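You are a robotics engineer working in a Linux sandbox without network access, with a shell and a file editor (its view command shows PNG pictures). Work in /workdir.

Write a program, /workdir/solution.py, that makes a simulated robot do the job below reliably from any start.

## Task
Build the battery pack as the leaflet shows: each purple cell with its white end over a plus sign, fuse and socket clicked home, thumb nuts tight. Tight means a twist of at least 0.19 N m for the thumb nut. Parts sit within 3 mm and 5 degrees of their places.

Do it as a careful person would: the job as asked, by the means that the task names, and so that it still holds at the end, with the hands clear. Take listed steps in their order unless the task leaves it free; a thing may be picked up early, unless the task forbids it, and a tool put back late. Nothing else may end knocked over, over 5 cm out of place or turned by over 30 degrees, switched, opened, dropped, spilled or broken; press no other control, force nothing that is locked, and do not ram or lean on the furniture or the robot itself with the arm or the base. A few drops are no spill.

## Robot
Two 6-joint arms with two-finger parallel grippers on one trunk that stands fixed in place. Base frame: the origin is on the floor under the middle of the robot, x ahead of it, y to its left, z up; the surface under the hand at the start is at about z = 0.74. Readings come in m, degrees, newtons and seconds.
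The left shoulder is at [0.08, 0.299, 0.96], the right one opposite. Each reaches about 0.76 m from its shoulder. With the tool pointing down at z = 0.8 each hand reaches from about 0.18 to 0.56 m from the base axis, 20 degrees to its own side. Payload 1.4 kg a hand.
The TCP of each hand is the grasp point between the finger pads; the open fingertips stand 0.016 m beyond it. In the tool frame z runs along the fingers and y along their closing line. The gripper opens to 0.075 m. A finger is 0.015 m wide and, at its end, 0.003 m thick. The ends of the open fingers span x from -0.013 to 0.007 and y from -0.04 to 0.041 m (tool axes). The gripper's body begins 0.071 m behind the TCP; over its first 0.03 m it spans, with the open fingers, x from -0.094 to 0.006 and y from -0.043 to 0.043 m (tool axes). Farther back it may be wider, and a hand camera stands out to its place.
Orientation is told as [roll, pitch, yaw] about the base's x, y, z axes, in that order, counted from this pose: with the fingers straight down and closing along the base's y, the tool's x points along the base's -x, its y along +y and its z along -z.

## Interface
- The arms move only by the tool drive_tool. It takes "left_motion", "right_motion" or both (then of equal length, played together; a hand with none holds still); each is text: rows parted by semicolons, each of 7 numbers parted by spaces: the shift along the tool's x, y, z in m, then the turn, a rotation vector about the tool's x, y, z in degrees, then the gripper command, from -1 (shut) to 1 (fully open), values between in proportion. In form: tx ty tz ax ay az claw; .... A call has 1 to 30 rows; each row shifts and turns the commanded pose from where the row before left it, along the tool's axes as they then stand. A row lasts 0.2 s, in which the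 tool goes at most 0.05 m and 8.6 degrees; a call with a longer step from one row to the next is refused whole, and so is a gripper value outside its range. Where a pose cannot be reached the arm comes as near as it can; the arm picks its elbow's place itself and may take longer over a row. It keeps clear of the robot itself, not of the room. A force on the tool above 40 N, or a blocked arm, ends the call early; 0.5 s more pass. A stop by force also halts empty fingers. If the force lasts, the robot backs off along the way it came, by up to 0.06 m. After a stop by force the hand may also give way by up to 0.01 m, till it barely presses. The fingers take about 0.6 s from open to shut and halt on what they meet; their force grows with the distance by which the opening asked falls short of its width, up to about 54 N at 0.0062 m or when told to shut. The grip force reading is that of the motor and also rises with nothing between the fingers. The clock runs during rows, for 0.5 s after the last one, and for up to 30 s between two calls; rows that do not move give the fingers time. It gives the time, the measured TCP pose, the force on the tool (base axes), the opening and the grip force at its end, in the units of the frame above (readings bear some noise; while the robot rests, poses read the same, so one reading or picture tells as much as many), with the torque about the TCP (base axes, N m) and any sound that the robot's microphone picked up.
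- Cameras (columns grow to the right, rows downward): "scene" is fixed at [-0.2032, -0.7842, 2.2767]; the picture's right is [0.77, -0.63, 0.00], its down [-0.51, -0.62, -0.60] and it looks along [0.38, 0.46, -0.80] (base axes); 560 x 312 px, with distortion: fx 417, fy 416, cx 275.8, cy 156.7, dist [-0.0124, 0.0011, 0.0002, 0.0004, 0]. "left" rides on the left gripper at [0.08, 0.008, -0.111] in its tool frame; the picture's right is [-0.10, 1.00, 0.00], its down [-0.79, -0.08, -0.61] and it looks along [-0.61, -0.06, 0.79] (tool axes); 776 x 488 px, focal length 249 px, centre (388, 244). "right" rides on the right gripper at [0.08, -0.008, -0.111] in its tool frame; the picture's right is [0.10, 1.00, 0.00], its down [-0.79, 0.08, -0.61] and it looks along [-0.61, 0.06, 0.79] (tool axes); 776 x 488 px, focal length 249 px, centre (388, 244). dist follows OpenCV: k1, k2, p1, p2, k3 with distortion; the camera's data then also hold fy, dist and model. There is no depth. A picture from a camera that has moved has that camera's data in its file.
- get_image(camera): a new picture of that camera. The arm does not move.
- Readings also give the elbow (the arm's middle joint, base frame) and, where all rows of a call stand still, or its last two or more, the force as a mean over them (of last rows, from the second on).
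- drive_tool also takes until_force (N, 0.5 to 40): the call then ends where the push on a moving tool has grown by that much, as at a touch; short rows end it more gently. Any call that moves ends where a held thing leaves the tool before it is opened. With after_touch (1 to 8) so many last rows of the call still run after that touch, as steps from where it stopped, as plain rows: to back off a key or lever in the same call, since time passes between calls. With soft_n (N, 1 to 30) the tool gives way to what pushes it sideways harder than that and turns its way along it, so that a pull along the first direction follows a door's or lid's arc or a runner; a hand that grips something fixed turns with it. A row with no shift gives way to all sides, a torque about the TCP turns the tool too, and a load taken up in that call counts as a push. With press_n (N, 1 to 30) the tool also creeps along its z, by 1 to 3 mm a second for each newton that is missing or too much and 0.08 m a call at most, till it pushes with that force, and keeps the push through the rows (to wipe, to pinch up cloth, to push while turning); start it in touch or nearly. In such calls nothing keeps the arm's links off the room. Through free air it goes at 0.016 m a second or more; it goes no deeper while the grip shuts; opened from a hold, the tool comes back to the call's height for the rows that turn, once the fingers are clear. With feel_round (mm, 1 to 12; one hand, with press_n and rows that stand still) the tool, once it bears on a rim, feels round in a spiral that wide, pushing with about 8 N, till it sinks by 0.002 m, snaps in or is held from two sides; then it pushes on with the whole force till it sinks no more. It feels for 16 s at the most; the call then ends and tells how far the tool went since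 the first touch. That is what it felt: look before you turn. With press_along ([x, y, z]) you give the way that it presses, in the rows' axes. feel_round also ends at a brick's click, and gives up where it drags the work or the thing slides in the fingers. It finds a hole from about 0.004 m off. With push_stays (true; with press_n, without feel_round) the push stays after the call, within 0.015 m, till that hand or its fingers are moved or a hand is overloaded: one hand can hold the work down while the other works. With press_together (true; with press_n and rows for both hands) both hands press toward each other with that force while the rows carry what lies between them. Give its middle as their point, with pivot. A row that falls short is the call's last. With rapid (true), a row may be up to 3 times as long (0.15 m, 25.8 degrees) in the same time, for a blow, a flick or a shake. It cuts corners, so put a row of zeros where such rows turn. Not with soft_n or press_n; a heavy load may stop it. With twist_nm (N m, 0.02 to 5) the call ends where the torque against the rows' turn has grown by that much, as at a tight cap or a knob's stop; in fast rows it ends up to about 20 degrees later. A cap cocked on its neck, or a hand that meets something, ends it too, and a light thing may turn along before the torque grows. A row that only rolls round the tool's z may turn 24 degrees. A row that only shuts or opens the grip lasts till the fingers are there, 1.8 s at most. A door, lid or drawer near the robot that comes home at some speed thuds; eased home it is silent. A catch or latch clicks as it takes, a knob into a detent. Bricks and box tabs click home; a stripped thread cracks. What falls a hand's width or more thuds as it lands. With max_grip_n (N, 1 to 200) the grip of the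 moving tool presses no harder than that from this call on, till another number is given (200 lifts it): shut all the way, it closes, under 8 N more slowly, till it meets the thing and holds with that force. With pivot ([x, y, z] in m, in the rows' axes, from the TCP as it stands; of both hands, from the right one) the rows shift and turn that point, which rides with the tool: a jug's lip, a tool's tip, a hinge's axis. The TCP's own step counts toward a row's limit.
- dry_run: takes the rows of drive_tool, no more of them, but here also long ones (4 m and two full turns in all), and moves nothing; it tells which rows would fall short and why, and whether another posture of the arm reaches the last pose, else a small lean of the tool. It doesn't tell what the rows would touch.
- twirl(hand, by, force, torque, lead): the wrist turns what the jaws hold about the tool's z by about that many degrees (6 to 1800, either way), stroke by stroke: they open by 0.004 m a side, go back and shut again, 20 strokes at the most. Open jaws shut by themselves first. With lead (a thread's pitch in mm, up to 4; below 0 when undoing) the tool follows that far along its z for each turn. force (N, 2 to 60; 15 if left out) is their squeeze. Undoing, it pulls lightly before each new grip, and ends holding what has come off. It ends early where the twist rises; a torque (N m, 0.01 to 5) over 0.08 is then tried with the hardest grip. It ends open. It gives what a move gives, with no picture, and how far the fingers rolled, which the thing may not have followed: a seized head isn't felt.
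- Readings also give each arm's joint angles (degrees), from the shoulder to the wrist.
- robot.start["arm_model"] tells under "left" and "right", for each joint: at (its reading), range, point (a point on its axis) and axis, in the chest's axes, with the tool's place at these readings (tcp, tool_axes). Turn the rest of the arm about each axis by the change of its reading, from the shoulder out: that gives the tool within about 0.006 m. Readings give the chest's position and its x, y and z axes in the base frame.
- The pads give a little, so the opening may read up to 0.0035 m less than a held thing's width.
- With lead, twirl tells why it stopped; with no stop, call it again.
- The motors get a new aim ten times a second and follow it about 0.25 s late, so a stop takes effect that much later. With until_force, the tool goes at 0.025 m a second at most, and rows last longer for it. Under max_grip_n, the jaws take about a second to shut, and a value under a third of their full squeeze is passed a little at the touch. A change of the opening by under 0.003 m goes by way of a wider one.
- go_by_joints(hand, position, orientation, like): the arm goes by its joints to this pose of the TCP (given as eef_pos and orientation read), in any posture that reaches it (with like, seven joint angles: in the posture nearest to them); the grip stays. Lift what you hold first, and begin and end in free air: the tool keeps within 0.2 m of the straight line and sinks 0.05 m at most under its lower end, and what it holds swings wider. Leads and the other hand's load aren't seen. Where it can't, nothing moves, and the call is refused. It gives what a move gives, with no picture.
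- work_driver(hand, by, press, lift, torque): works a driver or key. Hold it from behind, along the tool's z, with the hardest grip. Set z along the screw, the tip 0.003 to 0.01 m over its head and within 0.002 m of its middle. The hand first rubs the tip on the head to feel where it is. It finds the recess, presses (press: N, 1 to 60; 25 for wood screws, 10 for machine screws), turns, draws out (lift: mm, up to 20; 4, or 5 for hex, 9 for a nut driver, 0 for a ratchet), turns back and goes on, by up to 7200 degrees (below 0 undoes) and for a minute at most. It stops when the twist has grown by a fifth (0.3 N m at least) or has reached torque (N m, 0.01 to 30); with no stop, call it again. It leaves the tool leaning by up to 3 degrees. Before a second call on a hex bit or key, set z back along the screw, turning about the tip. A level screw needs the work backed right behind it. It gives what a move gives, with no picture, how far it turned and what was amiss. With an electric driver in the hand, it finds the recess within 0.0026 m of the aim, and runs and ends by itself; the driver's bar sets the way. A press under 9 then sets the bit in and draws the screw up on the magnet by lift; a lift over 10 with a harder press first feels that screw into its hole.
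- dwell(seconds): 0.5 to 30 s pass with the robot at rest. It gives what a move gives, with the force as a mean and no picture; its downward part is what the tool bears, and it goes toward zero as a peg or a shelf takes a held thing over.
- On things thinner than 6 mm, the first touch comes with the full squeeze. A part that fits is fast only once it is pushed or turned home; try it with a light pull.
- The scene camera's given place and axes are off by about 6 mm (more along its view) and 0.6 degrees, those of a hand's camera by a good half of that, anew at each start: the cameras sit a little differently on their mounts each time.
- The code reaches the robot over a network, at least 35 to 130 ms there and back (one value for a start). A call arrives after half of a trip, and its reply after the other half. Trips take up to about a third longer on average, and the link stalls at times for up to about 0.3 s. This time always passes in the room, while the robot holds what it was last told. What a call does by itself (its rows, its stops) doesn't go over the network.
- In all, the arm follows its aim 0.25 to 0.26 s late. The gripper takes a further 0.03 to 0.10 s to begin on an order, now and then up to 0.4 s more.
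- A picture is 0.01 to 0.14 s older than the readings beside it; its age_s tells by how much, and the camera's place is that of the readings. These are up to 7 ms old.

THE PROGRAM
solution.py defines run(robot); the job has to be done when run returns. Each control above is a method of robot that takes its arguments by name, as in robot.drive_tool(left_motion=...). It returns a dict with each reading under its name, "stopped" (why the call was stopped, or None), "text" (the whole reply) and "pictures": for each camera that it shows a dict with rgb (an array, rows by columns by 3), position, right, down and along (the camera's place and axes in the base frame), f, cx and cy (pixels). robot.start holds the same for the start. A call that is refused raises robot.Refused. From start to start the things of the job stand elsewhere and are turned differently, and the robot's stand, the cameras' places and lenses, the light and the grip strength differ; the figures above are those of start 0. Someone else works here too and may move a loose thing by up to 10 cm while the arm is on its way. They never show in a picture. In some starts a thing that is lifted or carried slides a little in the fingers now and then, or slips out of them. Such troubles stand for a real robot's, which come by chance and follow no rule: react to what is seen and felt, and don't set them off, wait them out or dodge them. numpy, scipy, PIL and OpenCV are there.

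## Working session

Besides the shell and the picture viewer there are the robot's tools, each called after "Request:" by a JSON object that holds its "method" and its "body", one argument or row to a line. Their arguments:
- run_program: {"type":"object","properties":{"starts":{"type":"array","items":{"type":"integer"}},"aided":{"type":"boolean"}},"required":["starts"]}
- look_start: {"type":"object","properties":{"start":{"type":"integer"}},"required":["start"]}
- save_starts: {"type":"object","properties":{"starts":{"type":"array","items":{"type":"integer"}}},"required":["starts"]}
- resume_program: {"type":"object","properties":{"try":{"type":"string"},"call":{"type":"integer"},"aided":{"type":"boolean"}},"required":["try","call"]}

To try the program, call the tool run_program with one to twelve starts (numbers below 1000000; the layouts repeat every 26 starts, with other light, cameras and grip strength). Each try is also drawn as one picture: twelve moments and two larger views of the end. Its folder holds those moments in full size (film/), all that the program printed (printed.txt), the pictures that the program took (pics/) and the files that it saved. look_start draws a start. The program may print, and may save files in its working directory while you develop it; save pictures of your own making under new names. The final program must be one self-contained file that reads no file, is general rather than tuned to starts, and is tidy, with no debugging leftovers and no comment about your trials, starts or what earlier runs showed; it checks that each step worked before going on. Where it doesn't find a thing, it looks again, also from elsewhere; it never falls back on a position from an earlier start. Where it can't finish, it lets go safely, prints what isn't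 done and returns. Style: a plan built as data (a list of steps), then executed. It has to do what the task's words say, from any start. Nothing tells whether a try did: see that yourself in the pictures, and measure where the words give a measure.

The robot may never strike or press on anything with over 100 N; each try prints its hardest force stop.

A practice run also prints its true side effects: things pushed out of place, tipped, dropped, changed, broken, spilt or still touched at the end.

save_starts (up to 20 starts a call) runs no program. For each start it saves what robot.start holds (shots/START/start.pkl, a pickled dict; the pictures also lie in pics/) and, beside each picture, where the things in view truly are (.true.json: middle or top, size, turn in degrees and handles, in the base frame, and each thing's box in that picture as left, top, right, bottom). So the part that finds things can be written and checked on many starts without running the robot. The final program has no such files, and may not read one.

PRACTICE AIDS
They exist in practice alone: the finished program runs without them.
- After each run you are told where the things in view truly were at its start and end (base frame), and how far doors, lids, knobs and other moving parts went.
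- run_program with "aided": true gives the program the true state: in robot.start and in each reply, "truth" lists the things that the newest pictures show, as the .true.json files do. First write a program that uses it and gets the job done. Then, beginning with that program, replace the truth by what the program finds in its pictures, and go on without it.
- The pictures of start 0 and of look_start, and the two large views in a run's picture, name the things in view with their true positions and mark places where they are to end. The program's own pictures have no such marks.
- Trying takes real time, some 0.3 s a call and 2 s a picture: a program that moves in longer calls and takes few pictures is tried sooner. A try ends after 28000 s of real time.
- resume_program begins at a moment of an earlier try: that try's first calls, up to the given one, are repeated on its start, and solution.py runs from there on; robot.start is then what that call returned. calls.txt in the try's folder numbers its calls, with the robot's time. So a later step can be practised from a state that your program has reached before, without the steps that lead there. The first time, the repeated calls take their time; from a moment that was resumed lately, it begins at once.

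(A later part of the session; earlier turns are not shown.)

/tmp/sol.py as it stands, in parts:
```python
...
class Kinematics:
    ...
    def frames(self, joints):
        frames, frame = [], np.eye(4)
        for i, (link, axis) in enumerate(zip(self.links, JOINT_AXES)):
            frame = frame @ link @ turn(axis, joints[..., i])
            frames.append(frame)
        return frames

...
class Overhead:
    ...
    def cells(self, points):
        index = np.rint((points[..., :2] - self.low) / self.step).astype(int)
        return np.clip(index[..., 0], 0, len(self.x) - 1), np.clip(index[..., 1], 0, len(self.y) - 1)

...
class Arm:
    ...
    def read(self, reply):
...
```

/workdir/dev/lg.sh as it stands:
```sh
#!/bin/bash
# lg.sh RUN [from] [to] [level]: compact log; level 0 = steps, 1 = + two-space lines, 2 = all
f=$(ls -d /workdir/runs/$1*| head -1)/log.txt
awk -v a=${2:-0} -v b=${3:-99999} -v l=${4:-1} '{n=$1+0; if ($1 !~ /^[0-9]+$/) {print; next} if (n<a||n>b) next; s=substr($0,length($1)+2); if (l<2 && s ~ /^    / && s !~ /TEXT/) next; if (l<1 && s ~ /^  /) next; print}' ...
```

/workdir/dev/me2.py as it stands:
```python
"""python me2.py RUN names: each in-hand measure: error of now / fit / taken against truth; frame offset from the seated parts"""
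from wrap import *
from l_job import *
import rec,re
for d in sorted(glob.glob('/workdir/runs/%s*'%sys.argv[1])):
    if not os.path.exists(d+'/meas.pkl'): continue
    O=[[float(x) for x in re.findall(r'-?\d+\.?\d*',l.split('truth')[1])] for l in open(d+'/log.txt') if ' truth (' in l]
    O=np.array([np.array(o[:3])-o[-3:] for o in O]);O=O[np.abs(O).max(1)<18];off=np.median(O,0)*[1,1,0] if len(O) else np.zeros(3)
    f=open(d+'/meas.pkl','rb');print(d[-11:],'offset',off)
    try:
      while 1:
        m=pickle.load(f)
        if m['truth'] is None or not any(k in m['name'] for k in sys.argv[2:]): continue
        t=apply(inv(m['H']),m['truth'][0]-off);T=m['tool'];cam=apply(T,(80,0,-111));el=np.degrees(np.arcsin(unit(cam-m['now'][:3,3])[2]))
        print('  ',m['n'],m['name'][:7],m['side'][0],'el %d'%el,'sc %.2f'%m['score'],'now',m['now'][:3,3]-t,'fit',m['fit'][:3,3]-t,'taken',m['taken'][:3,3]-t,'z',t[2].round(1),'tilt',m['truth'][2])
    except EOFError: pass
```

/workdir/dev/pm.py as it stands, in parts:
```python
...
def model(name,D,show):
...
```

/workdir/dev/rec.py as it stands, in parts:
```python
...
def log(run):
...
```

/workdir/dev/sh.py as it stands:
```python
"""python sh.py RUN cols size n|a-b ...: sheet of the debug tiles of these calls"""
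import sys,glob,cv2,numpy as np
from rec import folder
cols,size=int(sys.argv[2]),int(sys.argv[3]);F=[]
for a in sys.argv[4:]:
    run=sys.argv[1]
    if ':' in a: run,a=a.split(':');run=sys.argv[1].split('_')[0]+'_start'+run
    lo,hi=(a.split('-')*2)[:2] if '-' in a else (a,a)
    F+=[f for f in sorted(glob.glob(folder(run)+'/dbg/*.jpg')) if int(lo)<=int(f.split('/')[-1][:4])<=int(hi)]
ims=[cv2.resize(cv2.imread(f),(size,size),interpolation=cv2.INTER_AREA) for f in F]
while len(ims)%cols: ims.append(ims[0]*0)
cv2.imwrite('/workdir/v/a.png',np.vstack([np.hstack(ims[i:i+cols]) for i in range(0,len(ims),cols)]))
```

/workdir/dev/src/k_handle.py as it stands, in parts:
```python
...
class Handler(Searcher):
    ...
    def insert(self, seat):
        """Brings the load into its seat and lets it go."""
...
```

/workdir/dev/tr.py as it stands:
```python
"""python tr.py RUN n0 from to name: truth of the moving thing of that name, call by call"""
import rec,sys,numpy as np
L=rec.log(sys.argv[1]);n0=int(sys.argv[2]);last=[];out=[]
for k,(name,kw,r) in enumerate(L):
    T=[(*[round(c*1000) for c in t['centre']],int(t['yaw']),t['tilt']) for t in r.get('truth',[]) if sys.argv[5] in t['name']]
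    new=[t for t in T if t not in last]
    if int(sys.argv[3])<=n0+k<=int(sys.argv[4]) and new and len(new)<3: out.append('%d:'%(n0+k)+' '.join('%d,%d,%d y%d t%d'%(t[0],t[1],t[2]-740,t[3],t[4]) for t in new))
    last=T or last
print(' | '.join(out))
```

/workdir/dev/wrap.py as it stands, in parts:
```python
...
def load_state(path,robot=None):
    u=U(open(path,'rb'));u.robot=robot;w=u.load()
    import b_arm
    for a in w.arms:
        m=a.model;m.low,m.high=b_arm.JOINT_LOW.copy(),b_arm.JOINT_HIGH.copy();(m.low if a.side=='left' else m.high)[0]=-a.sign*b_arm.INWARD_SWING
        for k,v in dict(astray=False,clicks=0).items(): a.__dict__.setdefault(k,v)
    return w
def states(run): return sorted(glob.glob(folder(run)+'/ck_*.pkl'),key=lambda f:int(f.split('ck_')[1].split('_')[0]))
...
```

View /workdir/v/a.png

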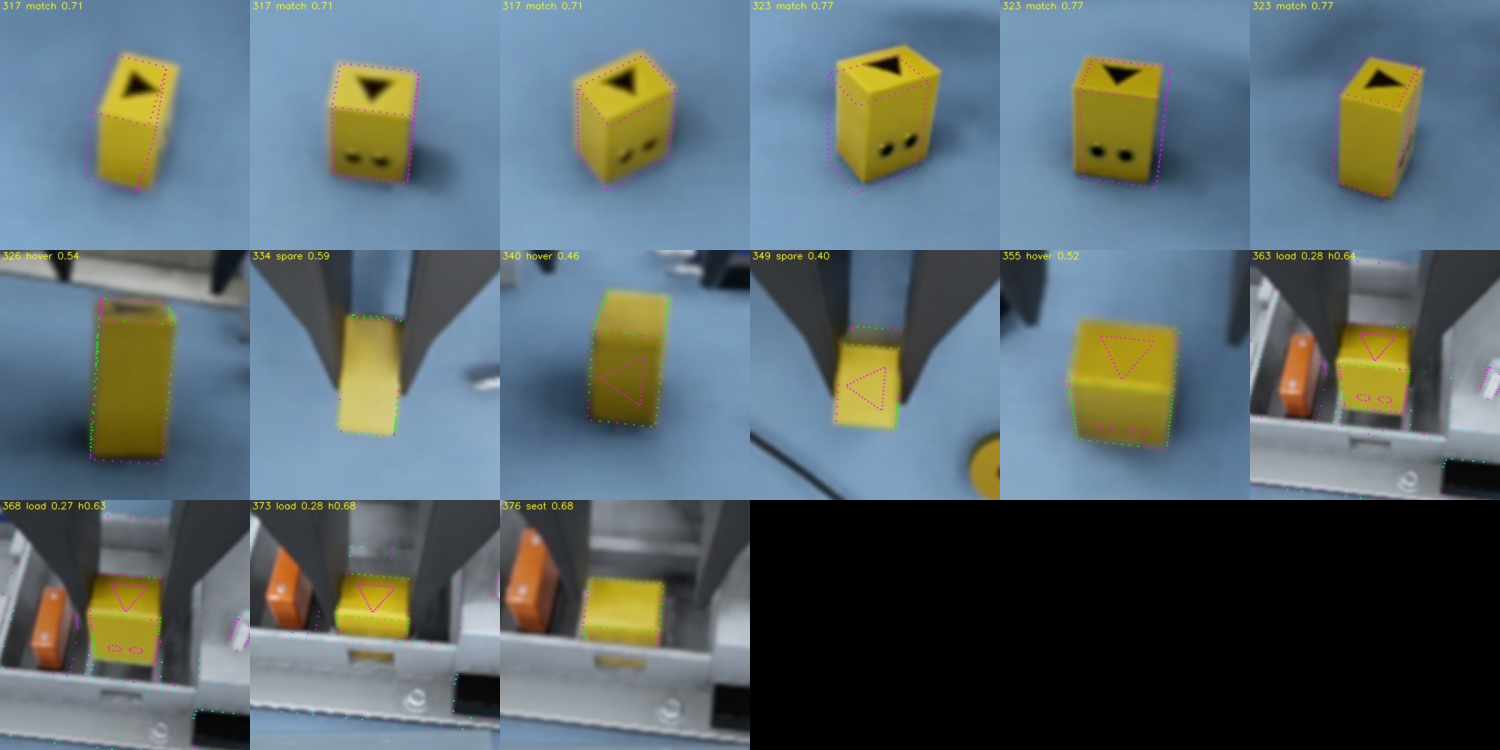

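```bash
cd /workdir/dev; python me2.py 030 nut; python tr.py 030_start6 0 305 376 socket; python tr.py 030_start3 0 375 540 nut; for s in 5 7 8 9; do echo "-- $s"; ./lg.sh 030_start$s 0 9999 2 | awk '/=====/{p=($3=="thumb")} p' | grep -E "TEXT.*touch|felt|pressed|seat |TROUB|down|inserted" | cut -c1-150; done
```

```text
/030_start3 offset [ 5.  -2.3  0. ]
   371 thumb n r el 8 sc 0.64 now [ 57.3 341.7  69.2] fit [ 55.1 345.3  69. ] taken [ 56.1 341.8  67.1] z 5.0 tilt 0
   376 thumb n r el 7 sc 0.70 now [ 59.9 336.3  67.9] fit [ 58.8 339.5  66.9] taken [ 58.7 336.5  65.8] z 5.0 tilt 0
   379 thumb n r el 7 sc 0.70 now [ 59.2 336.8  66.6] fit [ 58.6 340.3  65.9] taken [ 57.9 337.   64.6] z 5.0 tilt 0
   383 thumb n r el 4 sc 0.69 now [ 66.5 342.1  58.2] fit [ 68.4 345.7  57. ] taken [ 65.3 342.3  56.2] z 5.0 tilt 0
   388 thumb n r el 6 sc 0.68 now [ 57.2 340.1  68. ] fit [ 56.6 342.3  67.8] taken [ 56.2 340.2  65.7] z 5.0 tilt 0
   391 thumb n r el 7 sc 0.73 now [ 58.3 337.7  65.4] fit [ 59.3 340.6  64.6] taken [ 57.  337.8  63.4] z 5.0 tilt 0
   395 thumb n r el 4 sc 0.73 now [ 64.  345.1  57.5] fit [ 66.5 348.   56.7] taken [ 62.8 345.2  55.5] z 5.0 tilt 0
   435 thumb n l el 33 sc 0.68 now [-7.4  2.9 -0.2] fit [-4.5  0.4 -0.9] taken [-6.7  2.8  0.9] z 71.0 tilt 175
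   438 thumb n l el 32 sc 0.67 now [-7.1  3.2  1.6] fit [-4.7  0.5  1.4] taken [-6.4  3.1  2.8] z 71.0 tilt 175
   442 thumb n l el 27 sc 0.64 now [-7.2  2.9  0.7] fit [-8.2  1.8  4.3] taken [-6.4  2.9  1.1] z 68.0 tilt 176
   447 thumb n l el 32 sc 0.65 now [-7.3  1.3  1.4] fit [-8.  -0.5  2.3] taken [-6.6  1.3  1.9] z 77.0 tilt 175
   452 thumb n l el 33 sc 0.68 now [-6.8  1.6  0.3] fit [-3.5 -0.7 -1.9] taken [-6.1  1.6  1.6] z 72.0 tilt 175
   456 thumb n l el 27 sc 0.64 now [-7.7  1.8 -0.3] fit [-8.8  0.5  2.1] taken [-6.9  1.9 -0. ] z 68.0 tilt 176
   461 thumb n l el 32 sc 0.63 now [-6.1  3.9 -0.7] fit [-6.6  3.7 -0.3] taken [-5.3  4.  -0.4] z 73.0 tilt 174
   466 thumb n l el 33 sc 0.67 now [-8.3  2.7 -0.9] fit [-4.   0.6 -2.8] taken [-7.6  2.7  0.5] z 70.0 tilt 174
   469 thumb n l el 32 sc 0.63 now [-7.1  2.   0.5] fit [-8.2 -1.   2.5] taken [-6.5  2.1  0.8] z 75.0 tilt 175
   474 thumb n l el 32 sc 0.63 now [-5.9  1.4 -0.3] fit [-6.5  0.1  0.1] taken [-5.1  1.5 -0. ] z 71.0 tilt 174
   478 thumb n l el 28 sc 0.63 now [-6.9  1.1 -2.1] fit [-8.2 -0.7 -1.3] taken [-6.2  1.2 -1.9] z 68.0 tilt 177
   500 thumb n l el 53 sc 0.59 now [ 58.8 333.3  65.1] fit [ 60.7 330.6  62.7] taken [ 58.9 333.3  65.6] z 5.0 tilt 0
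   505 thumb n l el 53 sc 0.58 now [ 60.5 336.1  69.1] fit [ 62.1 332.4  69.1] taken [ 60.5 336.   69.4] z 5.0 tilt 0
   510 thumb n l el 53 sc 0.57 now [ 59.8 337.6  66.4] fit [ 61.6 333.6  66.8] taken [ 59.9 337.5  66.7] z 5.0 tilt 0
   514 thumb n l el 53 sc 0.55 now [ 53.4 337.7  64.1] fit [ 54.6 333.6  65.4] taken [ 53.6 337.6  64.4] z 5.0 tilt 0
   519 thumb n l el 53 sc 0.56 now [ 59.4 335.8  70.1] fit [ 61.2 333.7  71.5] taken [ 59.5 335.7  70.4] z 5.0 tilt 0
   524 thumb n l el 53 sc 0.55 now [ 58.5 337.1  67.7] fit [ 60.2 334.2  70.1] taken [ 58.6 337.1  67.8] z 5.0 tilt 0
   528 thumb n l el 52 sc 0.57 now [ 56.6 332.6  51. ] fit [ 57.7 330.6  53.8] taken [ 56.8 332.7  51.1] z 5.0 tilt 0
/030_start5 offset [ 5.8 -1.9  0. ]
   409 thumb n l el 32 sc 0.79 now [-1.2  2.   1.2] fit [-3.2  1.   2.9] taken [-2.   2.   0.3] z 75.0 tilt 4
   412 thumb n l el 32 sc 0.78 now [-1.8  2.   0.4] fit [-3.6  1.1  2.2] taken [-2.6  2.  -0.5] z 72.0 tilt 3
   416 thumb n l el 30 sc 0.79 now [-1.1  1.9  0.1] fit [-0.9  0.9  0.3] taken [-3.4  1.9 -1.4] z 59.0 tilt 0
/030_start6 offset [-0.6 -2.3  0. ]
   498 thumb n l el 18 sc 0.74 now [-50.3 513.8  59.9] fit [-51.7 513.5  61.1] taken [-49.8 513.9  59.8] z 11.0 tilt 0
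   501 thumb n l el 18 sc 0.77 now [-49.2 511.3  61.7] fit [-50.5 511.1  62.9] taken [-48.8 511.4  61.6] z 11.0 tilt 0
   505 thumb n l el 13 sc 0.77 now [-41.9 503.9  50.8] fit [-42.5 503.8  51.8] taken [-41.7 504.   50.7] z 11.0 tilt 0
   529 thumb n l el 33 sc 0.82 now [-55.4 513.4  58.2] fit [-55.6 512.1  58.7] taken [-53.9 513.1  59.7] z 11.0 tilt 0
   532 thumb n l el 33 sc 0.82 now [-48.7 511.8  62.8] fit [-49.2 510.7  63.5] taken [-47.2 511.6  64.3] z 11.0 tilt 0
   536 thumb n l el 32 sc 0.75 now [-48.9 512.2  47.5] fit [-49.6 510.2  48.1] taken [-47.4 511.8  49. ] z 11.0 tilt 0
/030_start7 offset [8.  7.8 0. ]
   357 thumb n r el 67 sc 0.51 now [ 46.7 328.9  62.4] fit [ 46.  329.3  60.3] taken [ 47.  328.4  62.7] z 6.0 tilt 4
   362 thumb n r el 67 sc 0.53 now [ 55.3 327.7  70.2] fit [ 54.6 328.6  69.1] taken [ 55.6 327.2  70.6] z 6.0 tilt 4
   365 thumb n r el 67 sc 0.53 now [ 53.3 326.4  65.1] fit [ 52.9 326.2  62.2] taken [ 53.5 326.1  65.6] z 6.0 tilt 4
   369 thumb n r el 69 sc 0.69 now [ 52.6 328.5  54.5] fit [ 56.3 328.   55.5] taken [ 52.6 328.4  54.6] z 6.0 tilt 4
/030_start8 offset [-1.1  4.8  0. ]
   385 thumb n r el 62 sc 0.57 now [ 55.5 566.4  62. ] fit [ 58.6 566.2  60.6] taken [ 55.  567.4  62.1] z 9.0 tilt 44
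   390 thumb n r el 61 sc 0.58 now [ 53.1 568.7  64.1] fit [ 55.7 568.2  63. ] taken [ 52.7 569.6  64.2] z 9.0 tilt 44
   394 thumb n r el 64 sc 0.55 now [ 57.4 570.5  59.4] fit [ 60.3 571.7  60.2] taken [ 56.9 571.4  59.5] z 9.0 tilt 44
   399 thumb n r el 61 sc 0.59 now [ 54.2 568.1  66.1] fit [ 57.2 567.6  64.5] taken [ 53.7 569.1  66.2] z 9.0 tilt 44
   404 thumb n r el 61 sc 0.60 now [ 52.7 570.2  62.1] fit [ 54.7 571.4  61.3] taken [ 52.2 571.2  62.1] z 9.0 tilt 44
   407 thumb n r el 61 sc 0.60 now [ 53.  569.   64.8] fit [ 54.6 569.6  62.6] taken [ 52.5 570.   64.9] z 9.0 tilt 44
   411 thumb n r el 62 sc 0.64 now [ 52.7 568.   51.4] fit [ 54.8 567.9  51.4] taken [ 52.3 568.8  51.4] z 9.0 tilt 44
/030_start9 offset [ 8.9 12.8  0. ]
   308 thumb n l el 34 sc 0.80 now [101.8 316.   67. ] fit [102.6 315.2  67.4] taken [104.6 315.4  69. ] z 5.0 tilt 0
   311 thumb n l el 35 sc 0.79 now [104.6 315.3  65.3] fit [105.9 315.2  65.2] taken [107.5 314.7  67.2] z 5.0 tilt 0
   315 thumb n l el 32 sc 0.75 now [104.3 315.2  54. ] fit [105.8 314.9  54.7] taken [106.6 314.7  55.9] z 5.0 tilt 0
330:636,-362,16 y-68 t3 | 331:634,-363,48 y-68 t3 | 332:485,-416,54 y-103 t88 | 333:485,-415,39 y-96 t88 | 335:485,-415,19 y-98 t88 | 336:484,-417,11 y76 t90 | 344:483,-417,11 y156 t90 | 345:482,-417,40 y175 t90 | 346:322,-346,74 y-72 t171 | 347:315,-341,68 y-59 t180 | 348:316,-340,51 y-58 t180 | 350:318,-339,21 y-58 t179 | 351:318,-339,16 y-58 t180 | 359:319,-340,16 y-59 t180 | 360:319,-339,46 y-59 t180 | 361:440,-37,66 y-90 t179 | 362:440,-37,52 y-90 t180 | 364:437,-38,67 y-90 t180 | 365:439,-37,52 y-90 t180 | 366:438,-38,67 y-90 t180 | 367:439,-37,54 y-90 t180 | 369:438,-38,43 y-90 t180 | 370:437,-37,35 y-90 t179 | 371:437,-37,27 y-90 t179 | 372:437,-37,27 y-90 t178 | 374:436,-35,26 y-90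 t180 | 375:436,-36,26 y-90 t180
431:649,251,8 y-28 t180 | 432:646,251,34 y-28 t180 | 433:496,107,88 y-65 t175 | 434:498,107,73 y-65 t175 | 436:499,109,88 y-66 t175 | 437:500,109,74 y-66 t175 | 438:500,109,73 y-66 t175 | 439:501,109,69 y-66 t175 | 441:502,108,70 y-65 t176 | 443:480,110,70 y-66 t175 | 444:479,110,70 y-66 t175 | 445:494,104,95 y-56 t175 | 446:495,105,79 y-56 t175 | 448:497,107,88 y-56 t175 | 449:499,107,74 y-56 t175 | 450:499,111,87 y-55 t175 | 451:500,110,75 y-55 t175 | 452:500,110,74 y-55 t175 | 453:500,111,69 y-55 t175 | 454:500,110,69 y-55 t175 | 455:502,110,70 y-55 t176 | 457:492,112,70 y-56 t175 | 458:491,112,70 y-56 t175 | 459:501,108,92 y-56 t175 | 460:501,108,75 y-56 t174 | 462:498,108,89 y-56 t174 | 463:499,108,75 y-55 t175 | 464:498,108,88 y-55 t174 | 465:498,109,72 y-55 t174 | 466:499,108,72 y-55 t174 | 467:500,109,91 y-55 t175 | 468:501,108,77 y-55 t175 | 470:501,113,88 y-55 t174 | 471:502,112,74 y-55 t174 | 472:501,113,87 y-55 t174 | 473:501,112,74 y-55 t174 | 474:501,112,73 y-55 t174 | 475:500,112,69 y-55 t174 | 476:501,112,69 y-55 t174 | 477:501,111,70 y-53 t177 | 479:491,114,70 y-54 t175 | 480:487,114,98 y-54 t174 | 482:377,118,55 y-142 t174 | 483:378,118,37 y-142 t174 | 485:376,118,9 y-142 t174 | 486:375,118,7 y-142 t180 | 528:610,-372,7 y-141 t0
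-- 5
404 down [0.6 -0.3 0.5 -0.2 0 0 ] [0.5 0.4 0.5]
413 down 6.52 [-0.8 0 -0.2 -0.1 0.3 -0.1] [-0.7 0.4 1.2]
414 down 0.00 [-0.4 0.5 0.6 0 0.3 -0.1] [-1.8 -0.5 7.9]
415 TEXT None | ['the left tool went since the first touch: [0.0, -0.0007, -0.0016]']
415 felt 0 [-4.3 -0.1 7.9]
416 inserted 0.10 0.00 [0.8 -0.1 -0.2 0.1 -1.5 -0.1]
419 seat 0.89 0.88 miss 0.39 0.09 [0.1 -0.4 -0.1 0 0 0 ]
503 seat 0.65 0.61 miss 2.09 0.74 [1.4 1.6 0.7 0 0 0 ]
503 truth (([445., 160., 55]), 171.0, 0) seat [438.2 163.8 61.3]
-- 7
352 down [0.4 -0.1 0.6 0.3 -0.1 0.1] [-0.6 0.5 1.3]
366 down 6.07 [-0.5 -0.5 -2.1 0.1 0.1 0 ] [-0.2 0 -1.4]
367 down 0.00 [-0.6 0.1 1.9 0.3 -0.2 0.1] [-4.3 -2.9 -0.8]
368 TEXT None | ['the right tool went since the first touch: [-0.0017, 0.001, -0.0008]']
368 felt 0 [6.8 -1.1 6.5]
369 inserted 1.73 0.00 [0 0.8 1.2 2.5 -0.8 -1.3]
372 seat 0.68 0.72 miss 0.49 0.07 [0.5 -0.2 0.1 0 0 0 ]
452 seat 0.82 0.75 miss 0.91 1.26 [-0.9 -0.2 1.3 0 0 0 ]
452 truth (([440., -316., 8]), 19.0, 4) seat [490.4 3 61.3]
-- 8
380 down [-1.1 0.1 0 -0.2 0.2 -0.2] [0.4 -0.1 1.6]
391 down 6.69 [3.3 1.9 2.1 0.7 -0.8 0 ] [-2.6 -2.2 4.1]
392 down 0.00 [3.1 2.2 7.2 1.2 -0.8 -0.1] [3.3 -2.5 14.5]
393 TEXT None | ['the right tool went since the first touch: [0.0001, -0.0006, 0.0002]', 'stops so far: 1, the hardest at 50 N']
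393 felt 0 [-3.9 -1 5.9]
394 inserted 9.87 0.00 [4.6 1.8 9.1 3.4 -0.8 0.2]
408 down 6.37 [-1.9 0.1 1.7 0.4 0.5 0.3] [-0.1 -2 6.4]
409 down 0.00 [-2.5 0.9 6.7 0.9 0.7 0.4] [-2.5 -3.5 10.4]
410 TEXT stop r3r: it sank and bears again, or is held from two sides| ['the right tool went since the first touch: [0.002, -0.0001, -0.0081]', 'stops
410 felt 0 [0.1 0.3 3.6]
411 inserted 1.38 0.00 [-0.1 -0.6 1.1 1.4 0 0.1]
414 seat 0.67 0.59 miss 0.68 0.35 [-0.3 -0.6 0.4 0 0 0 ]
513 seat 0.88 0.88 miss 0.68 1.01 [-0.7 -0.1 1 0 0 0 ]
513 truth (([440., -607., 11]), 38.0, 44) seat [498.2 -43.6 61.3]
-- 9
300 down [0.4 0.1 -0.1 0.1 0.1 -0.1] [-3.2 3.9 0.4]
312 down 6.18 [0 0.2 1.2 -0.2 0.4 -0.1] [3.1 -1.7 -0.9]
313 down 0.00 [-0.8 -0.7 -0.2 0.1 -0.1 -0.1] [-1.7 1.8 0 ]
314 TEXT None | ['the left tool went since the first touch: [-0.0001, -0.0001, -0.0005]']
314 felt 0 [-4.6 2.9 6.6]
315 inserted 0.10 0.00 [0.2 0 -0.3 0.3 -1.9 -0.1]
318 seat 0.88 0.85 miss 0.57 0.39 [-0.4 -0.4 0.4 0 0 0 ]
407 seat 0.80 0.76 miss 1.27 1.00 [-0.3 1.2 1 0 0 0 ]
407 truth (([438., -252., 7]), -70.0, 0) seat [542.7 47.2 61.3]
```

```bash
cd /workdir/dev; W=150 ./lg.sh 030_start5 86 264 1 | grep -E "found|board" ; W=150 ./lg.sh 030_start8 280 374 2 | grep -v -E "stops so far|settle|housing" | cut -c1-140; python - <<'EOF'
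import sys;sys.path.insert(0,'/workdir/dev')
from wrap import *
from l_job import *
import rec,j1
w=load_state(states('030_start5')[0]);print(w.scene.corner,w.area)
L=rec.log('030_start6')
for n in (333,335,336,337): r=L[n][2];print(n,r['right_joint angles'],r['right_eef_pos'],r['right_elbow'])
w6=load_state(states('030_start6')[0]);a=w6.arms[1];a.read(L[336][2]);F=a.model.frames(a.joints);print([f[:3,3].round() for f in F],a.model.tool_offset,[w6.scene.heights[w6.scene.area.cells(f[:3,3])] for f in F])
L5=rec.log('030_start5');G=[l for l in L5 if l[0]=='get_image']
def pic(l): return cv2.imread(list(l[2]['pictures'].values())[0]['rgb'])
G=[l for l in G if np.linalg.norm(np.array(list(l[2]['pictures'].values())[0]['position'][:2])-[.2,-.15])<.12][:2]
G6=[l for l in L[330:345] if l[0]=='get_image']
sc=cv2.resize(cv2.imread('/workdir/runs/030_start5/pics/000_scene.png')[100:,100:440],(776,488));s6=cv2.resize(cv2.imread('/workdir/runs/030_start6/pics/000_scene.png')[100:,100:440],(776,488))
cv2.imwrite('/workdir/v/a.png',np.vstack([np.hstack([pic(G[0]),sc]),np.hstack([pic(G6[0]),s6])]))
EOF
```

```text
86 found 24 hou0.00 mat0.74 tra0.59 lid0.81 bar0.69 nut0.93 nut0.89 fus0.88 soc0.87 nut0.84 nut0.84 cel0.82 cel0.76 cel0.74 cel0.72 red0.69 cel0.69 ce
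190 ===== board t 550 cpu 131
198 match board 0.66 -> [0.07] [7 -0.1 0.6 -3 -1.4 9.1]
208 match board 0.07 -> [0.05, 0.07, 0.07] [8.8 -29.9 -0.9 -6.7 3.1 -121.8]
257 match board 0.07 -> [0.6, 0.6] [-0.3 0.4 0 -0.5 0.2 0.1]
264 match board 0.60 -> [0.0] [0 0 0 0 0 -0]
264 TROUBLE the board is not to be found
280 seat 0.76 0.67 miss 0.84 1.98 [-0.1 0.2 0.7 -0.3 -3.4 -0.3]
280 truth (([487., -277., 32]), -90.0, 0) seat [487.1 -282.1 31.5]
280 ===== lid t 759 cpu 176
280 plan first 0.01 last 0.01 direct 0.01
280 move lid [328 -227 19] right w 16.50 open 30.50 skew 0.00 cost 0.00 joints [23 24 114 43 -2 -60] direct
284 hover 0.63 0.62 121 [1.1 3.5 1.2 0 0 0.4]
287 down [0.1 0.2 0.7 0.1 0.1 -0.3] [-0.4 -0.7 0.2]
288 gap 15.60 of 16.50
289 ways [0.0]
292 held [0.57, 0.54, 0.64] 0 74 [0.1 -0.1 -2 0 0.4 -0.1] [-0.9 0 -0.4 0 0.1 -0.1] gap 15.60
292 line-up 3.43 0.32 release [0 0 0 0 0 -0] 24.50
295 held [0.57, 0.39, 0.59] 0 66 [1 -0.1 -1.7 0 0.3 0.1] [0 0 0 0 0 0.1] gap 15.60
295 line-up 1.53 0.65 release [0 0 0 0 0 -0] 24.50
296 down 14.69 [0.2 0.2 4.2 0.1 0 0.2] [3.4 2.6 11.7]
299 wiggle 0.33 [2.9 -0.1 10.3]
300 down 7.47 [-0.8 -1.2 10.2 -0.1 -0.1 -0.2] [0.7 2.6 20.3]
303 wiggle 1.52 [-0.2 0.6 6.9]
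304 down 6.83 [0.9 -2.1 10.6 -0.3 -0.3 -0.7] [2.2 2 21.6]
305 ways [4.0]
308 held [0.6, 0.56, 0.63] 0 67 [1.2 -0.1 -1.7 0.2 0.2 -0.3] [0.1 0 0 0.1 0 -0.3] gap 15.60
308 line-up 2.04 1.29 release [0 0 0 0 0 -0] 24.50
309 down 10.99 [-1 -2.1 7.2 -0.3 0 -0.4] [-0.5 0.2 14.4]
312 wiggle 0.91 [-1 -1.1 6.6]
313 down 7.07 [-1.4 -1.9 10.3 -0.4 0.4 -0.4] [1.6 1.7 21.1]
316 wiggle 1.94 [-0.9 -0.7 7 ]
317 down 6.66 [0.6 -1.3 11 -0.6 -0.4 0 ] [1.4 2 20.1]
318 ways [8.0]
321 held [0.45, 0.39, 0.47, 0.45, 0.47, 0.4, 0.3] 0 71 [1 -0.1 -1.4 0.2 0.3 0 ] [0.1 0 0.1 0 0 0 ] gap 15.60
321 line-up 0.76 1.97 release [0 0 0 0 0 -0] 24.50
322 down 10.97 [-1.3 -2.1 7.4 -0.5 -0.1 0.1] [3.5 2 16.9]
325 wiggle 0.81 [0.1 -1 5.8]
326 down 7.20 [-1.7 -1.5 10.5 -0.5 0 -0.1] [2.6 1.5 20.2]
329 wiggle 1.21 [-1.1 -0.6 7.4]
330 down 6.85 [0 -2.2 10.6 -0.6 -0.3 -0.1] [2.5 1.5 21.5]
331 TROUBLE the lid does not go in
335 held [0.68, 0.68, 0.8] 2 73 [1.8 0 -0.3 0.1 5.3 -0.2] [1.5 0 0.2 -0.1 5.3 -0.2] gap 15.60
338 held [0.79, 0.79, 0.81] 0 70 [0.3 -0.1 -0.4 0.1 0.1 0 ] [0.1 0 0 0 0.1 0 ] gap 15.60
341 plan first 0.14 last 0.01 direct 0.14
341 move lid [260 -170 18] right w 16.50 open 30.50 skew 0.00 cost 0.01 joints [46 23 115 42 -2 -41] direct
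344 hover 0.72 0.72 162 [-2.6 -12.7 0.4 0 0 0.1]
344 TROUBLE the lid is not where it was
350 match lid 0.72 -> [0.73] [-2.3 -14.5 1.9 0 0 -0.2]
350 plan first 0.25 last 0.01 direct 0.25
350 move lid [258 -185 19] right w 16.50 open 30.50 skew 0.00 cost 0.13 joints [32 13 130 37 -1 -55] direct
353 hover 0.94 0.89 98 [-0.2 1.4 0.8 0 0 -0.1]
356 down [-1 -0.5 0 0.2 0.2 -0.3] [-0.5 -0.3 0 ]
357 gap 15.60 of 16.50
358 ways [0.0]
361 held [0.2, 0.2, 0.25, 0.24, 0.2, 0.46, 0.36] 6 46 [-1.3 0 -1.7 0.1 4.8 -0.3] [-0.1 0.1 -0.4 0 1.5 -0.2] gap 15.60
361 line-up 2.95 7.71 release [0 0 0 0 0 -0] 24.50
364 held [0.33, 0.33, 0.34, 0.36, 0.31, 0.44, 0.3] 0 52 [2.7 -0.1 -1.4 0 -0.3 -0.1] [0 0 0 0 0 -0] gap 15.60
364 line-up 0.62 0.35 release [0 0 0 0 0 -0] 24.50
365 down 14.67 [0.1 -0.5 4.3 -0.4 0 0.2] [1.1 3.5 6.7]
368 wiggle -5.27 [-0.1 0 -1 ]
369 down 7.51 [-0.4 0.7 0.2 0.6 0.2 0.1] [0.1 -0.1 -1.4]
370 down 0.00 [-1 0.2 1.8 -0.1 0 0.2] [0.5 2.3 3 ]
371 held [0.14, 0.14, 0.14, 0.0, 0.19, 0.13, 0.13] 0 52 [2.9 -0.1 -1.3 0 -0.2 0 ] [0 0 0 0 0 -0] gap 15.60
371 inserted 2.01 0.00 [-1.1 0.2 1.7 -0.1 0 0.2]
374 seat 0.65 0.99 miss 1.85 2.18 [-0.4 -1.7 0.7 -0.4 -0.6 0 ]
374 truth (([468., -184., 51]), -90.0, 0) seat [469.8 -187.5 51 ]
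374 ===== thumb nut 1 t 1023 cpu 194
374 plan first 0.03 last 0.06 direct 0.07
374 move nut [479 -455 14] right w 25.50 open 39.50 skew 0.00 cost 0.00 joints [-23 55 59 63 1 45] direct
(155.0, 460.0) ((115.0, -750), (602.7353900227683, 500.0))
333 [-33.4, 64.9, 0.0, 64.3, 66.8, 54.4, 64.4] [0.4793, -0.4221, 0.7899] [0.276, -0.4455, 1.0711]
335 [-33.6, 67.9, 0.0, 63.7, 64.5, 54.4, 64.5] [0.4794, -0.4233, 0.7676] [0.2781, -0.4454, 1.0589]
336 [-33.5, 67.7, 0.0, 63.6, 65.0, 54.4, 64.4] [0.4794, -0.4225, 0.7703] [0.2758, -0.4461, 1.0615]
337 [-33.4, 65.3, 0.0, 63.5, 67.4, 54.4, 64.5] [0.4801, -0.4227, 0.7901] [0.2759, -0.4422, 1.0723]
[array([  60., -300.,  220.]), array([  77., -311.,  220.]), array([ 280., -446.,  320.]), array([ 467., -569.,  204.]), array([ 450., -558.,  133.]), array([ 450., -558.,  133.])] [ 44.   -0.  166.3] [0.0, 0.0, 0.0, 0.0, 0.0, 0.0]
```

View /workdir/v/a.png

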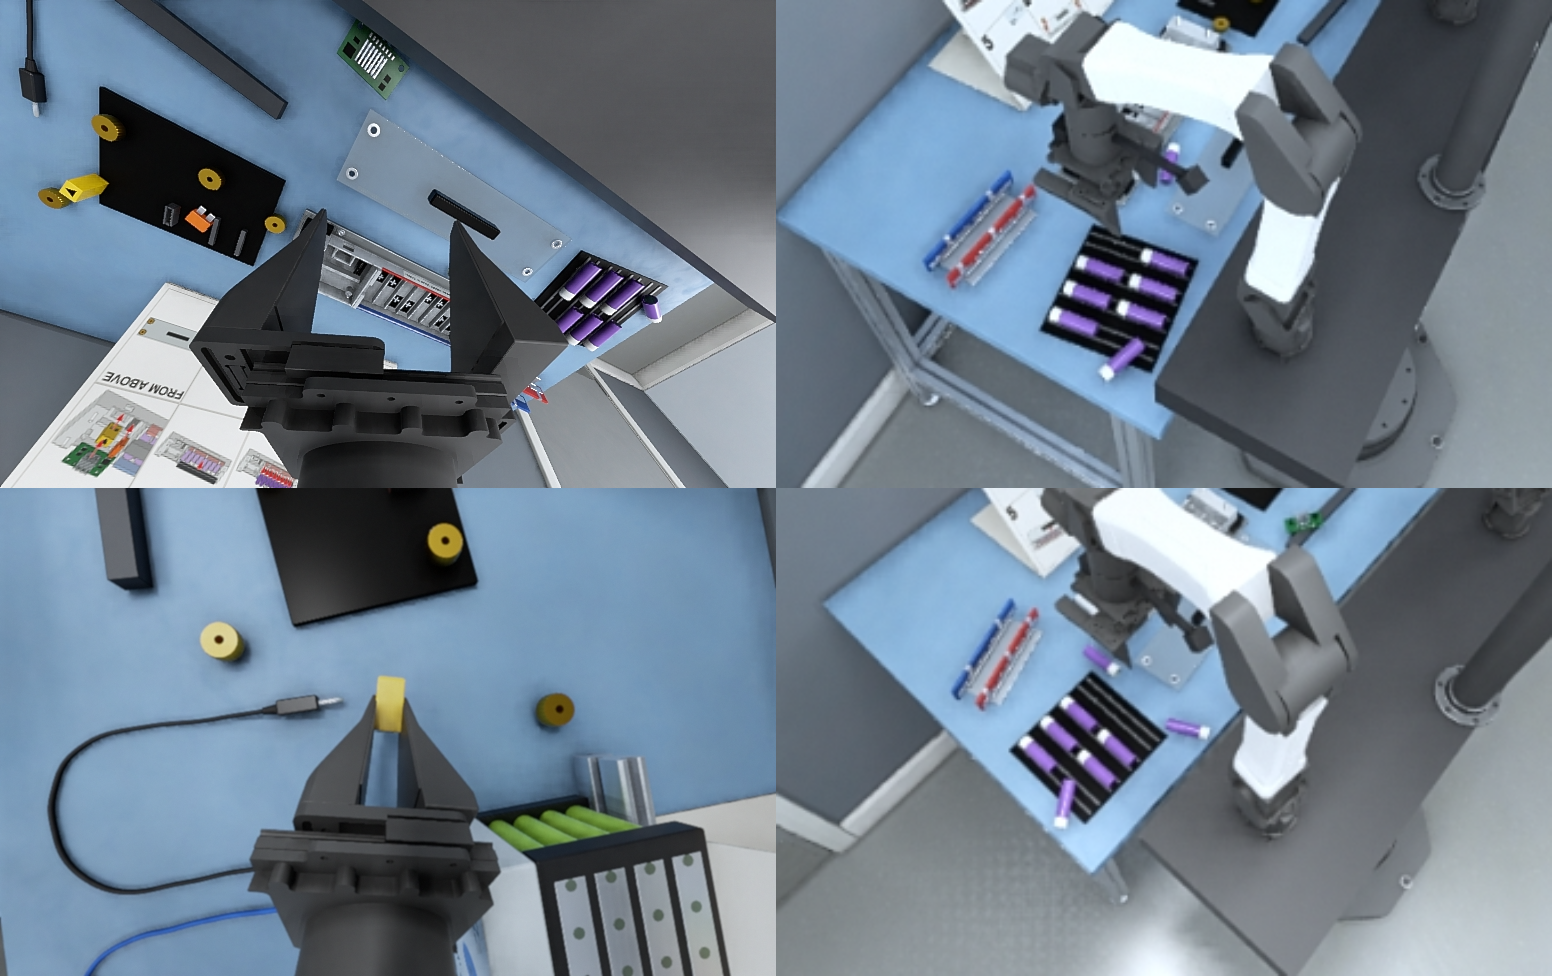

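```bash
cd /workdir/dev; python tr.py 030_start8 0 280 374 lid; python me2.py 030 lid board bar | cut -c1-130; python sh.py 030_start8 4 380 284 292 308 338 344 361 5:198 5:264
```

```text
289:328,-223,49 y-96 t0 | 290:466,-185,88 y-90 t0 | 291:470,-184,71 y-90 t0 | 293:467,-186,86 y-90 t0 | 294:469,-185,72 y-90 t1 | 296:469,-186,69 y-90 t1 | 297:469,-186,70 y-90 t1 | 298:468,-188,70 y-90 t1 | 299:469,-188,70 y-90 t1 | 300:469,-188,69 y-90 t1 | 301:469,-189,70 y-90 t1 | 302:468,-189,70 y-90 t2 | 303:470,-188,70 y-91 t1 | 305:467,-188,72 y-90 t0 | 306:467,-188,87 y-90 t0 | 307:470,-187,72 y-90 t1 | 309:468,-189,69 y-90 t0 | 310:468,-189,70 y-90 t1 | 312:468,-188,69 y-90 t1 | 313:468,-188,69 y-90 t0 | 315:468,-190,70 y-90 t2 | 316:470,-189,70 y-90 t1 | 318:468,-188,72 y-90 t0 | 319:466,-188,85 y-90 t0 | 320:469,-188,71 y-90 t0 | 321:469,-188,70 y-90 t0 | 322:468,-189,69 y-90 t1 | 323:468,-189,69 y-90 t0 | 324:467,-189,70 y-90 t1 | 325:468,-189,70 y-90 t1 | 326:468,-189,69 y-90 t1 | 327:468,-189,69 y-90 t0 | 328:468,-190,70 y-90 t1 | 329:470,-189,70 y-90 t1 | 331:468,-186,74 y-90 t1 | 332:467,-187,101 y-90 t1 | 333:257,-174,62 y-92 t1 | 334:255,-172,46 y-92 t1 | 336:259,-172,61 y-92 t6 | 337:259,-172,44 y-92 t6 | 338:260,-172,44 y-92 t6 | 339:257,-182,19 y-92 t0 | 357:256,-182,19 y-92 t0 | 358:255,-183,49 y-92 t0 | 359:469,-187,91 y-90 t1 | 360:469,-187,75 y-90 t0 | 362:467,-185,87 y-90 t1 | 363:469,-185,73 y-90 t1 | 364:470,-184,73 y-90 t1 | 365:469,-185,70 y-90 t1 | 366:467,-184,67 y-90 t1 | 367:467,-184,64 y-90 t1 | 368:467,-183,64 y-90 t1 | 369:468,-183,59 y-90 t1 | 370:468,-184,53 y-90 t1 | 371:468,-184,53 y-90 t0 | 372:468,-184,51 y-90 t0
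/030_start3 offset [ 5.  -2.3  0. ]
   105 bar r el 43 sc 0.52 now [-0.6  1.5  0.7] fit [0.5 0.5 0.4] taken [-0.4  0.9  0.3] z 51.0 tilt 1
   108 bar r el 43 sc 0.52 now [-1.8  0.8 -0.1] fit [-1.8  2.  -0.3] taken [-1.6  0.8 -0.3] z 54.0 tilt 1
   111 bar r el 43 sc 0.56 now [-1.   0.5  0.6] fit [-1.   1.5  0.5] taken [-0.8  0.1  0.4] z 54.0 tilt 1
   114 bar r el 43 sc 0.44 now [-0.4  1.6 -0.2] fit [-0.4  2.3  0.6] taken [-0.3  0.8 -0.7] z 35.0 tilt 1
   304 board r el 43 sc 0.68 now [-0.8 -0.2  1.7] fit [-1.   1.8  1.6] taken [ 1.2 -0.2  2.7] z 44.0 tilt 2
   309 board r el 42 sc 0.70 now [-1.6 -0.3  1.8] fit [-1.3  1.8  1.4] taken [ 0.5 -0.2  2.9] z 42.0 tilt 2
   313 board r el 41 sc 0.74 now [-1.  -0.7  1.9] fit [-1.7  1.   2.1] taken [ 1.1 -0.6  2.8] z 30.0 tilt 0
   330 lid r el 53 sc 0.46 now [-1.2  0.5  1.5] fit [-1.  -1.4  4. ] taken [-1.2  0.4  1.2] z 67.0 tilt 1
   335 lid r el 53 sc 0.45 now [-0.9  0.2  1.2] fit [-0.9 -1.9  4. ] taken [-0.9 -0.   0.8] z 72.0 tilt 0
   343 lid r el 52 sc 0.40 now [-1.2  0.1  1.2] fit [-1.5 -1.8  3.3] taken [-1.2 -0.1  0.8] z 49.0 tilt 0
/030_start5 offset [ 5.8 -1.9  0. ]
   104 bar r el 50 sc 0.75 now [-0.6  1.  -0. ] fit [0.5 1.1 1.9] taken [-0.6  1.  -0.4] z 55.0 tilt 1
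   107 bar r el 49 sc 0.70 now [-0.4  1.8  0. ] fit [0.9 1.6 1.2] taken [-0.4  1.8 -0.3] z 52.0 tilt 1
   110 bar r el 49 sc 0.50 now [-0.6  1.2 -0.7] fit [0.4 1.3 0.7] taken [-0.5  1.2 -1. ] z 36.0 tilt 1
   388 lid l el 46 sc 0.38 now [0.6 0.5 1.7] fit [-0.1  2.   0.3] taken [0.6 1.4 1.5] z 71.0 tilt 0
   391 lid l el 46 sc 0.36 now [-0.2  0.2  1.1] fit [-1.3  1.6  0.6] taken [-0.2  1.1  1. ] z 70.0 tilt 0
   395 lid l el 46 sc 0.35 now [-0.4  0.5 -0.2] fit [-1.3  1.8 -0.2] taken [-0.3  1.4 -0.5] z 50.0 tilt 0
/030_start6 offset [-0.6 -2.3  0. ]
   445 board r el 50 sc 0.58 now [-0.6  0.  -0.2] fit [-0.8 -0.1  0.5] taken [-0.1 -0.1 -0.4] z 40.0 tilt 7
   450 board r el 50 sc 0.58 now [ 0.2 -0.  -0.6] fit [-1.6  1.1  1.2] taken [ 0.8 -0.1 -1. ] z 44.0 tilt 7
   454 board r el 49 sc 0.57 now [-0.2 -0.8 -0.8] fit [-1.2 -1.4  2.2] taken [ 0.2 -0.8 -1.2] z 33.0 tilt 6
   471 lid l el 44 sc 0.59 now [-1.6  0.1  0. ] fit [-1.6 -0.2  1. ] taken [-1.5 -1.   0.4] z 68.0 tilt 0
   474 lid l el 44 sc 0.56 now [-1.7  0.7  0.2] fit [-1.8  0.6  1.4] taken [-1.7 -0.5  0.6] z 71.0 tilt 1
   478 lid l el 44 sc 0.72 now [-1.4  0.1 -0.1] fit [-1.7  0.9  1.8] taken [-1.4  0.1 -0.1] z 50.0 tilt 0
/030_start7 offset [8.  7.8 0. ]
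   106 bar r el 57 sc 0.71 now [1.8 0.6 0.3] fit [ 2.  -0.6  1.3] taken [1.8 1.3 0.4] z 54.0 tilt 0
   109 bar r el 57 sc 0.55 now [ 1.7  0.4 -0.2] fit [ 2.3 -1.1  1.6] taken [ 1.7  1.4 -0. ] z 34.0 tilt 0
   275 board r el 34 sc 0.61 now [-0.5 -0.4 -0.5] fit [ 0.4 -4.6  1.5] taken [-1.3 -1.  -1.1] z 43.0 tilt 1
   278 board r el 34 sc 0.62 now [-0.3  0.7 -0.3] fit [ 0.4 -1.9  0.2] taken [-1.1  0.3 -0.6] z 46.0 tilt 0
   282 board r el 34 sc 0.52 now [-2.3  0.2  0.3] fit [-1.7 -3.8  1.4] taken [-2.3 -0.1 -0.3] z 30.0 tilt 0
   325 lid r el 59 sc 0.54 now [ 0.5 -0.1 -1. ] fit [ 0.4 -1.5  0.4] taken [ 0.5  3.1 -0.3] z 71.0 tilt 0
   330 lid r el 59 sc 0.43 now [ 1.1  0.2 -1.3] fit [ 0.8 -0.9  0.4] taken [ 1.1  3.4 -0.6] z 72.0 tilt 1
   337 lid r el 59 sc 0.38 now [ 0.4  0.8 -1.1] fit [ 0.2 -0.1 -0.3] taken [ 0.4  4.4 -0.2] z 51.0 tilt 1
/030_start8 offset [-1.1  4.8  0. ]
   105 bar r el 56 sc 0.62 now [ 0.4  1.6 -0.3] fit [1.1 1.4 0.7] taken [ 0.4  1.6 -0.3] z 53.0 tilt 2
   108 bar r el 57 sc 0.60 now [ 0.9  1.7 -0.3] fit [2.1 0.5 0.4] taken [ 0.9  1.7 -0.3] z 54.0 tilt 1
   111 bar r el 57 sc 0.48 now [0.1 1.2 0.2] fit [0.8 1.5 0.6] taken [0.3 1.2 0.1] z 34.0 tilt 1
   265 board r el 56 sc 0.66 now [-1.9 -0.8  1.3] fit [-1.4 -1.6  2.2] taken [-2.8 -0.8  1.1] z 45.0 tilt 1
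   270 board r el 57 sc 0.66 now [-1.7 -0.7  1.6] fit [-2.4 -0.8  3.1] taken [-2.6 -0.6  1.3] z 43.0 tilt 1
   273 board r el 57 sc 0.66 now [-1.5 -1.3  1.1] fit [-1.2 -2.5  1.9] taken [-2.3 -1.2  0.9] z 44.0 tilt 0
   277 board r el 59 sc 0.69 now [-1.7 -0.1  0.8] fit [-2.2  1.2  2.2] taken [-2.6 -0.   0.7] z 31.0 tilt 3
   292 lid r el 58 sc 0.57 now [0.1 3.2 2.2] fit [0.7 1.6 3.4] taken [0.1 2.3 1.8] z 69.0 tilt 0
   295 lid r el 58 sc 0.57 now [0.4 2.7 1.6] fit [1.  1.4 3. ] taken [0.4 1.8 1.1] z 70.0 tilt 1
   308 lid r el 58 sc 0.60 now [0.2 4.1 1.8] fit [1.  2.6 3.5] taken [0.1 3.4 1.4] z 70.0 tilt 1
   321 lid r el 58 sc 0.45 now [-0.2  4.7  2.3] fit [0.6 3.4 3.2] taken [-0.3  4.   1.9] z 68.0 tilt 0
   361 lid r el 48 sc 0.36 now [-0.2  2.8  0.2] fit [0.5 3.7 1. ] taken [-0.2  2.8  0.2] z 73.0 tilt 0
   364 lid r el 46 sc 0.33 now [-1.  1.  0.] fit [ 0.4 -1.8  1.4] taken [-1.  1.  0.] z 71.0 tilt 1
   371 lid r el 46 sc 0.14 now [-0.4  1.4 -0.3] fit [ 0.6 -2.2  0.6] taken [-0.4  1.4 -0.3] z 51.0 tilt 0
/030_start9 offset [ 8.9 12.8  0. ]
   125 bar r el 42 sc 0.60 now [4.  0.5 2.9] fit [3.8 0.9 1.6] taken [3.9 0.4 3.2] z 49.0 tilt 3
   128 bar r el 43 sc 0.57 now [ 3.5 -2.3  1.9] fit [ 3.5 -3.   2.2] taken [3.5 0.3 2.8] z 34.0 tilt 2
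   243 board r el 56 sc 0.62 now [-0.5 -1.4 -0.7] fit [ 0.5 -2.7  0.7] taken [-1.4 -0.6  0. ] z 45.0 tilt 0
   248 board r el 57 sc 0.61 now [ 0.3 -1.6 -0.2] fit [ 1.6 -3.8  2.1] taken [-0.7 -0.8  0.5] z 47.0 tilt 1
   251 board r el 57 sc 0.55 now [ 0.4 -1.2 -0.8] fit [ 1.7 -4.2  1.6] taken [-0.7 -0.5 -0.1] z 45.0 tilt 1
   255 board r el 57 sc 0.54 now [ 0.3 -0.7  0. ] fit [ 0.7 -0.5  2.5] taken [-0.8  0.1  0.8] z 30.0 tilt 1
   276 lid r el 53 sc 0.31 now [ 3.7 -0.5  1.5] fit [ 3.4 -1.8  2.8] taken [ 3.7 -0.5  1.5] z 67.0 tilt 0
   281 lid r el 53 sc 0.30 now [2.6 0.8 0.5] fit [ 2.3 -0.1  1.7] taken [2.6 0.8 0.5] z 71.0 tilt 0
   284 lid r el 53 sc 0.29 now [2.4 0.5 0.4] fit [ 2.2 -0.7  1.8] taken [2.4 0.5 0.4] z 49.0 tilt 0
```

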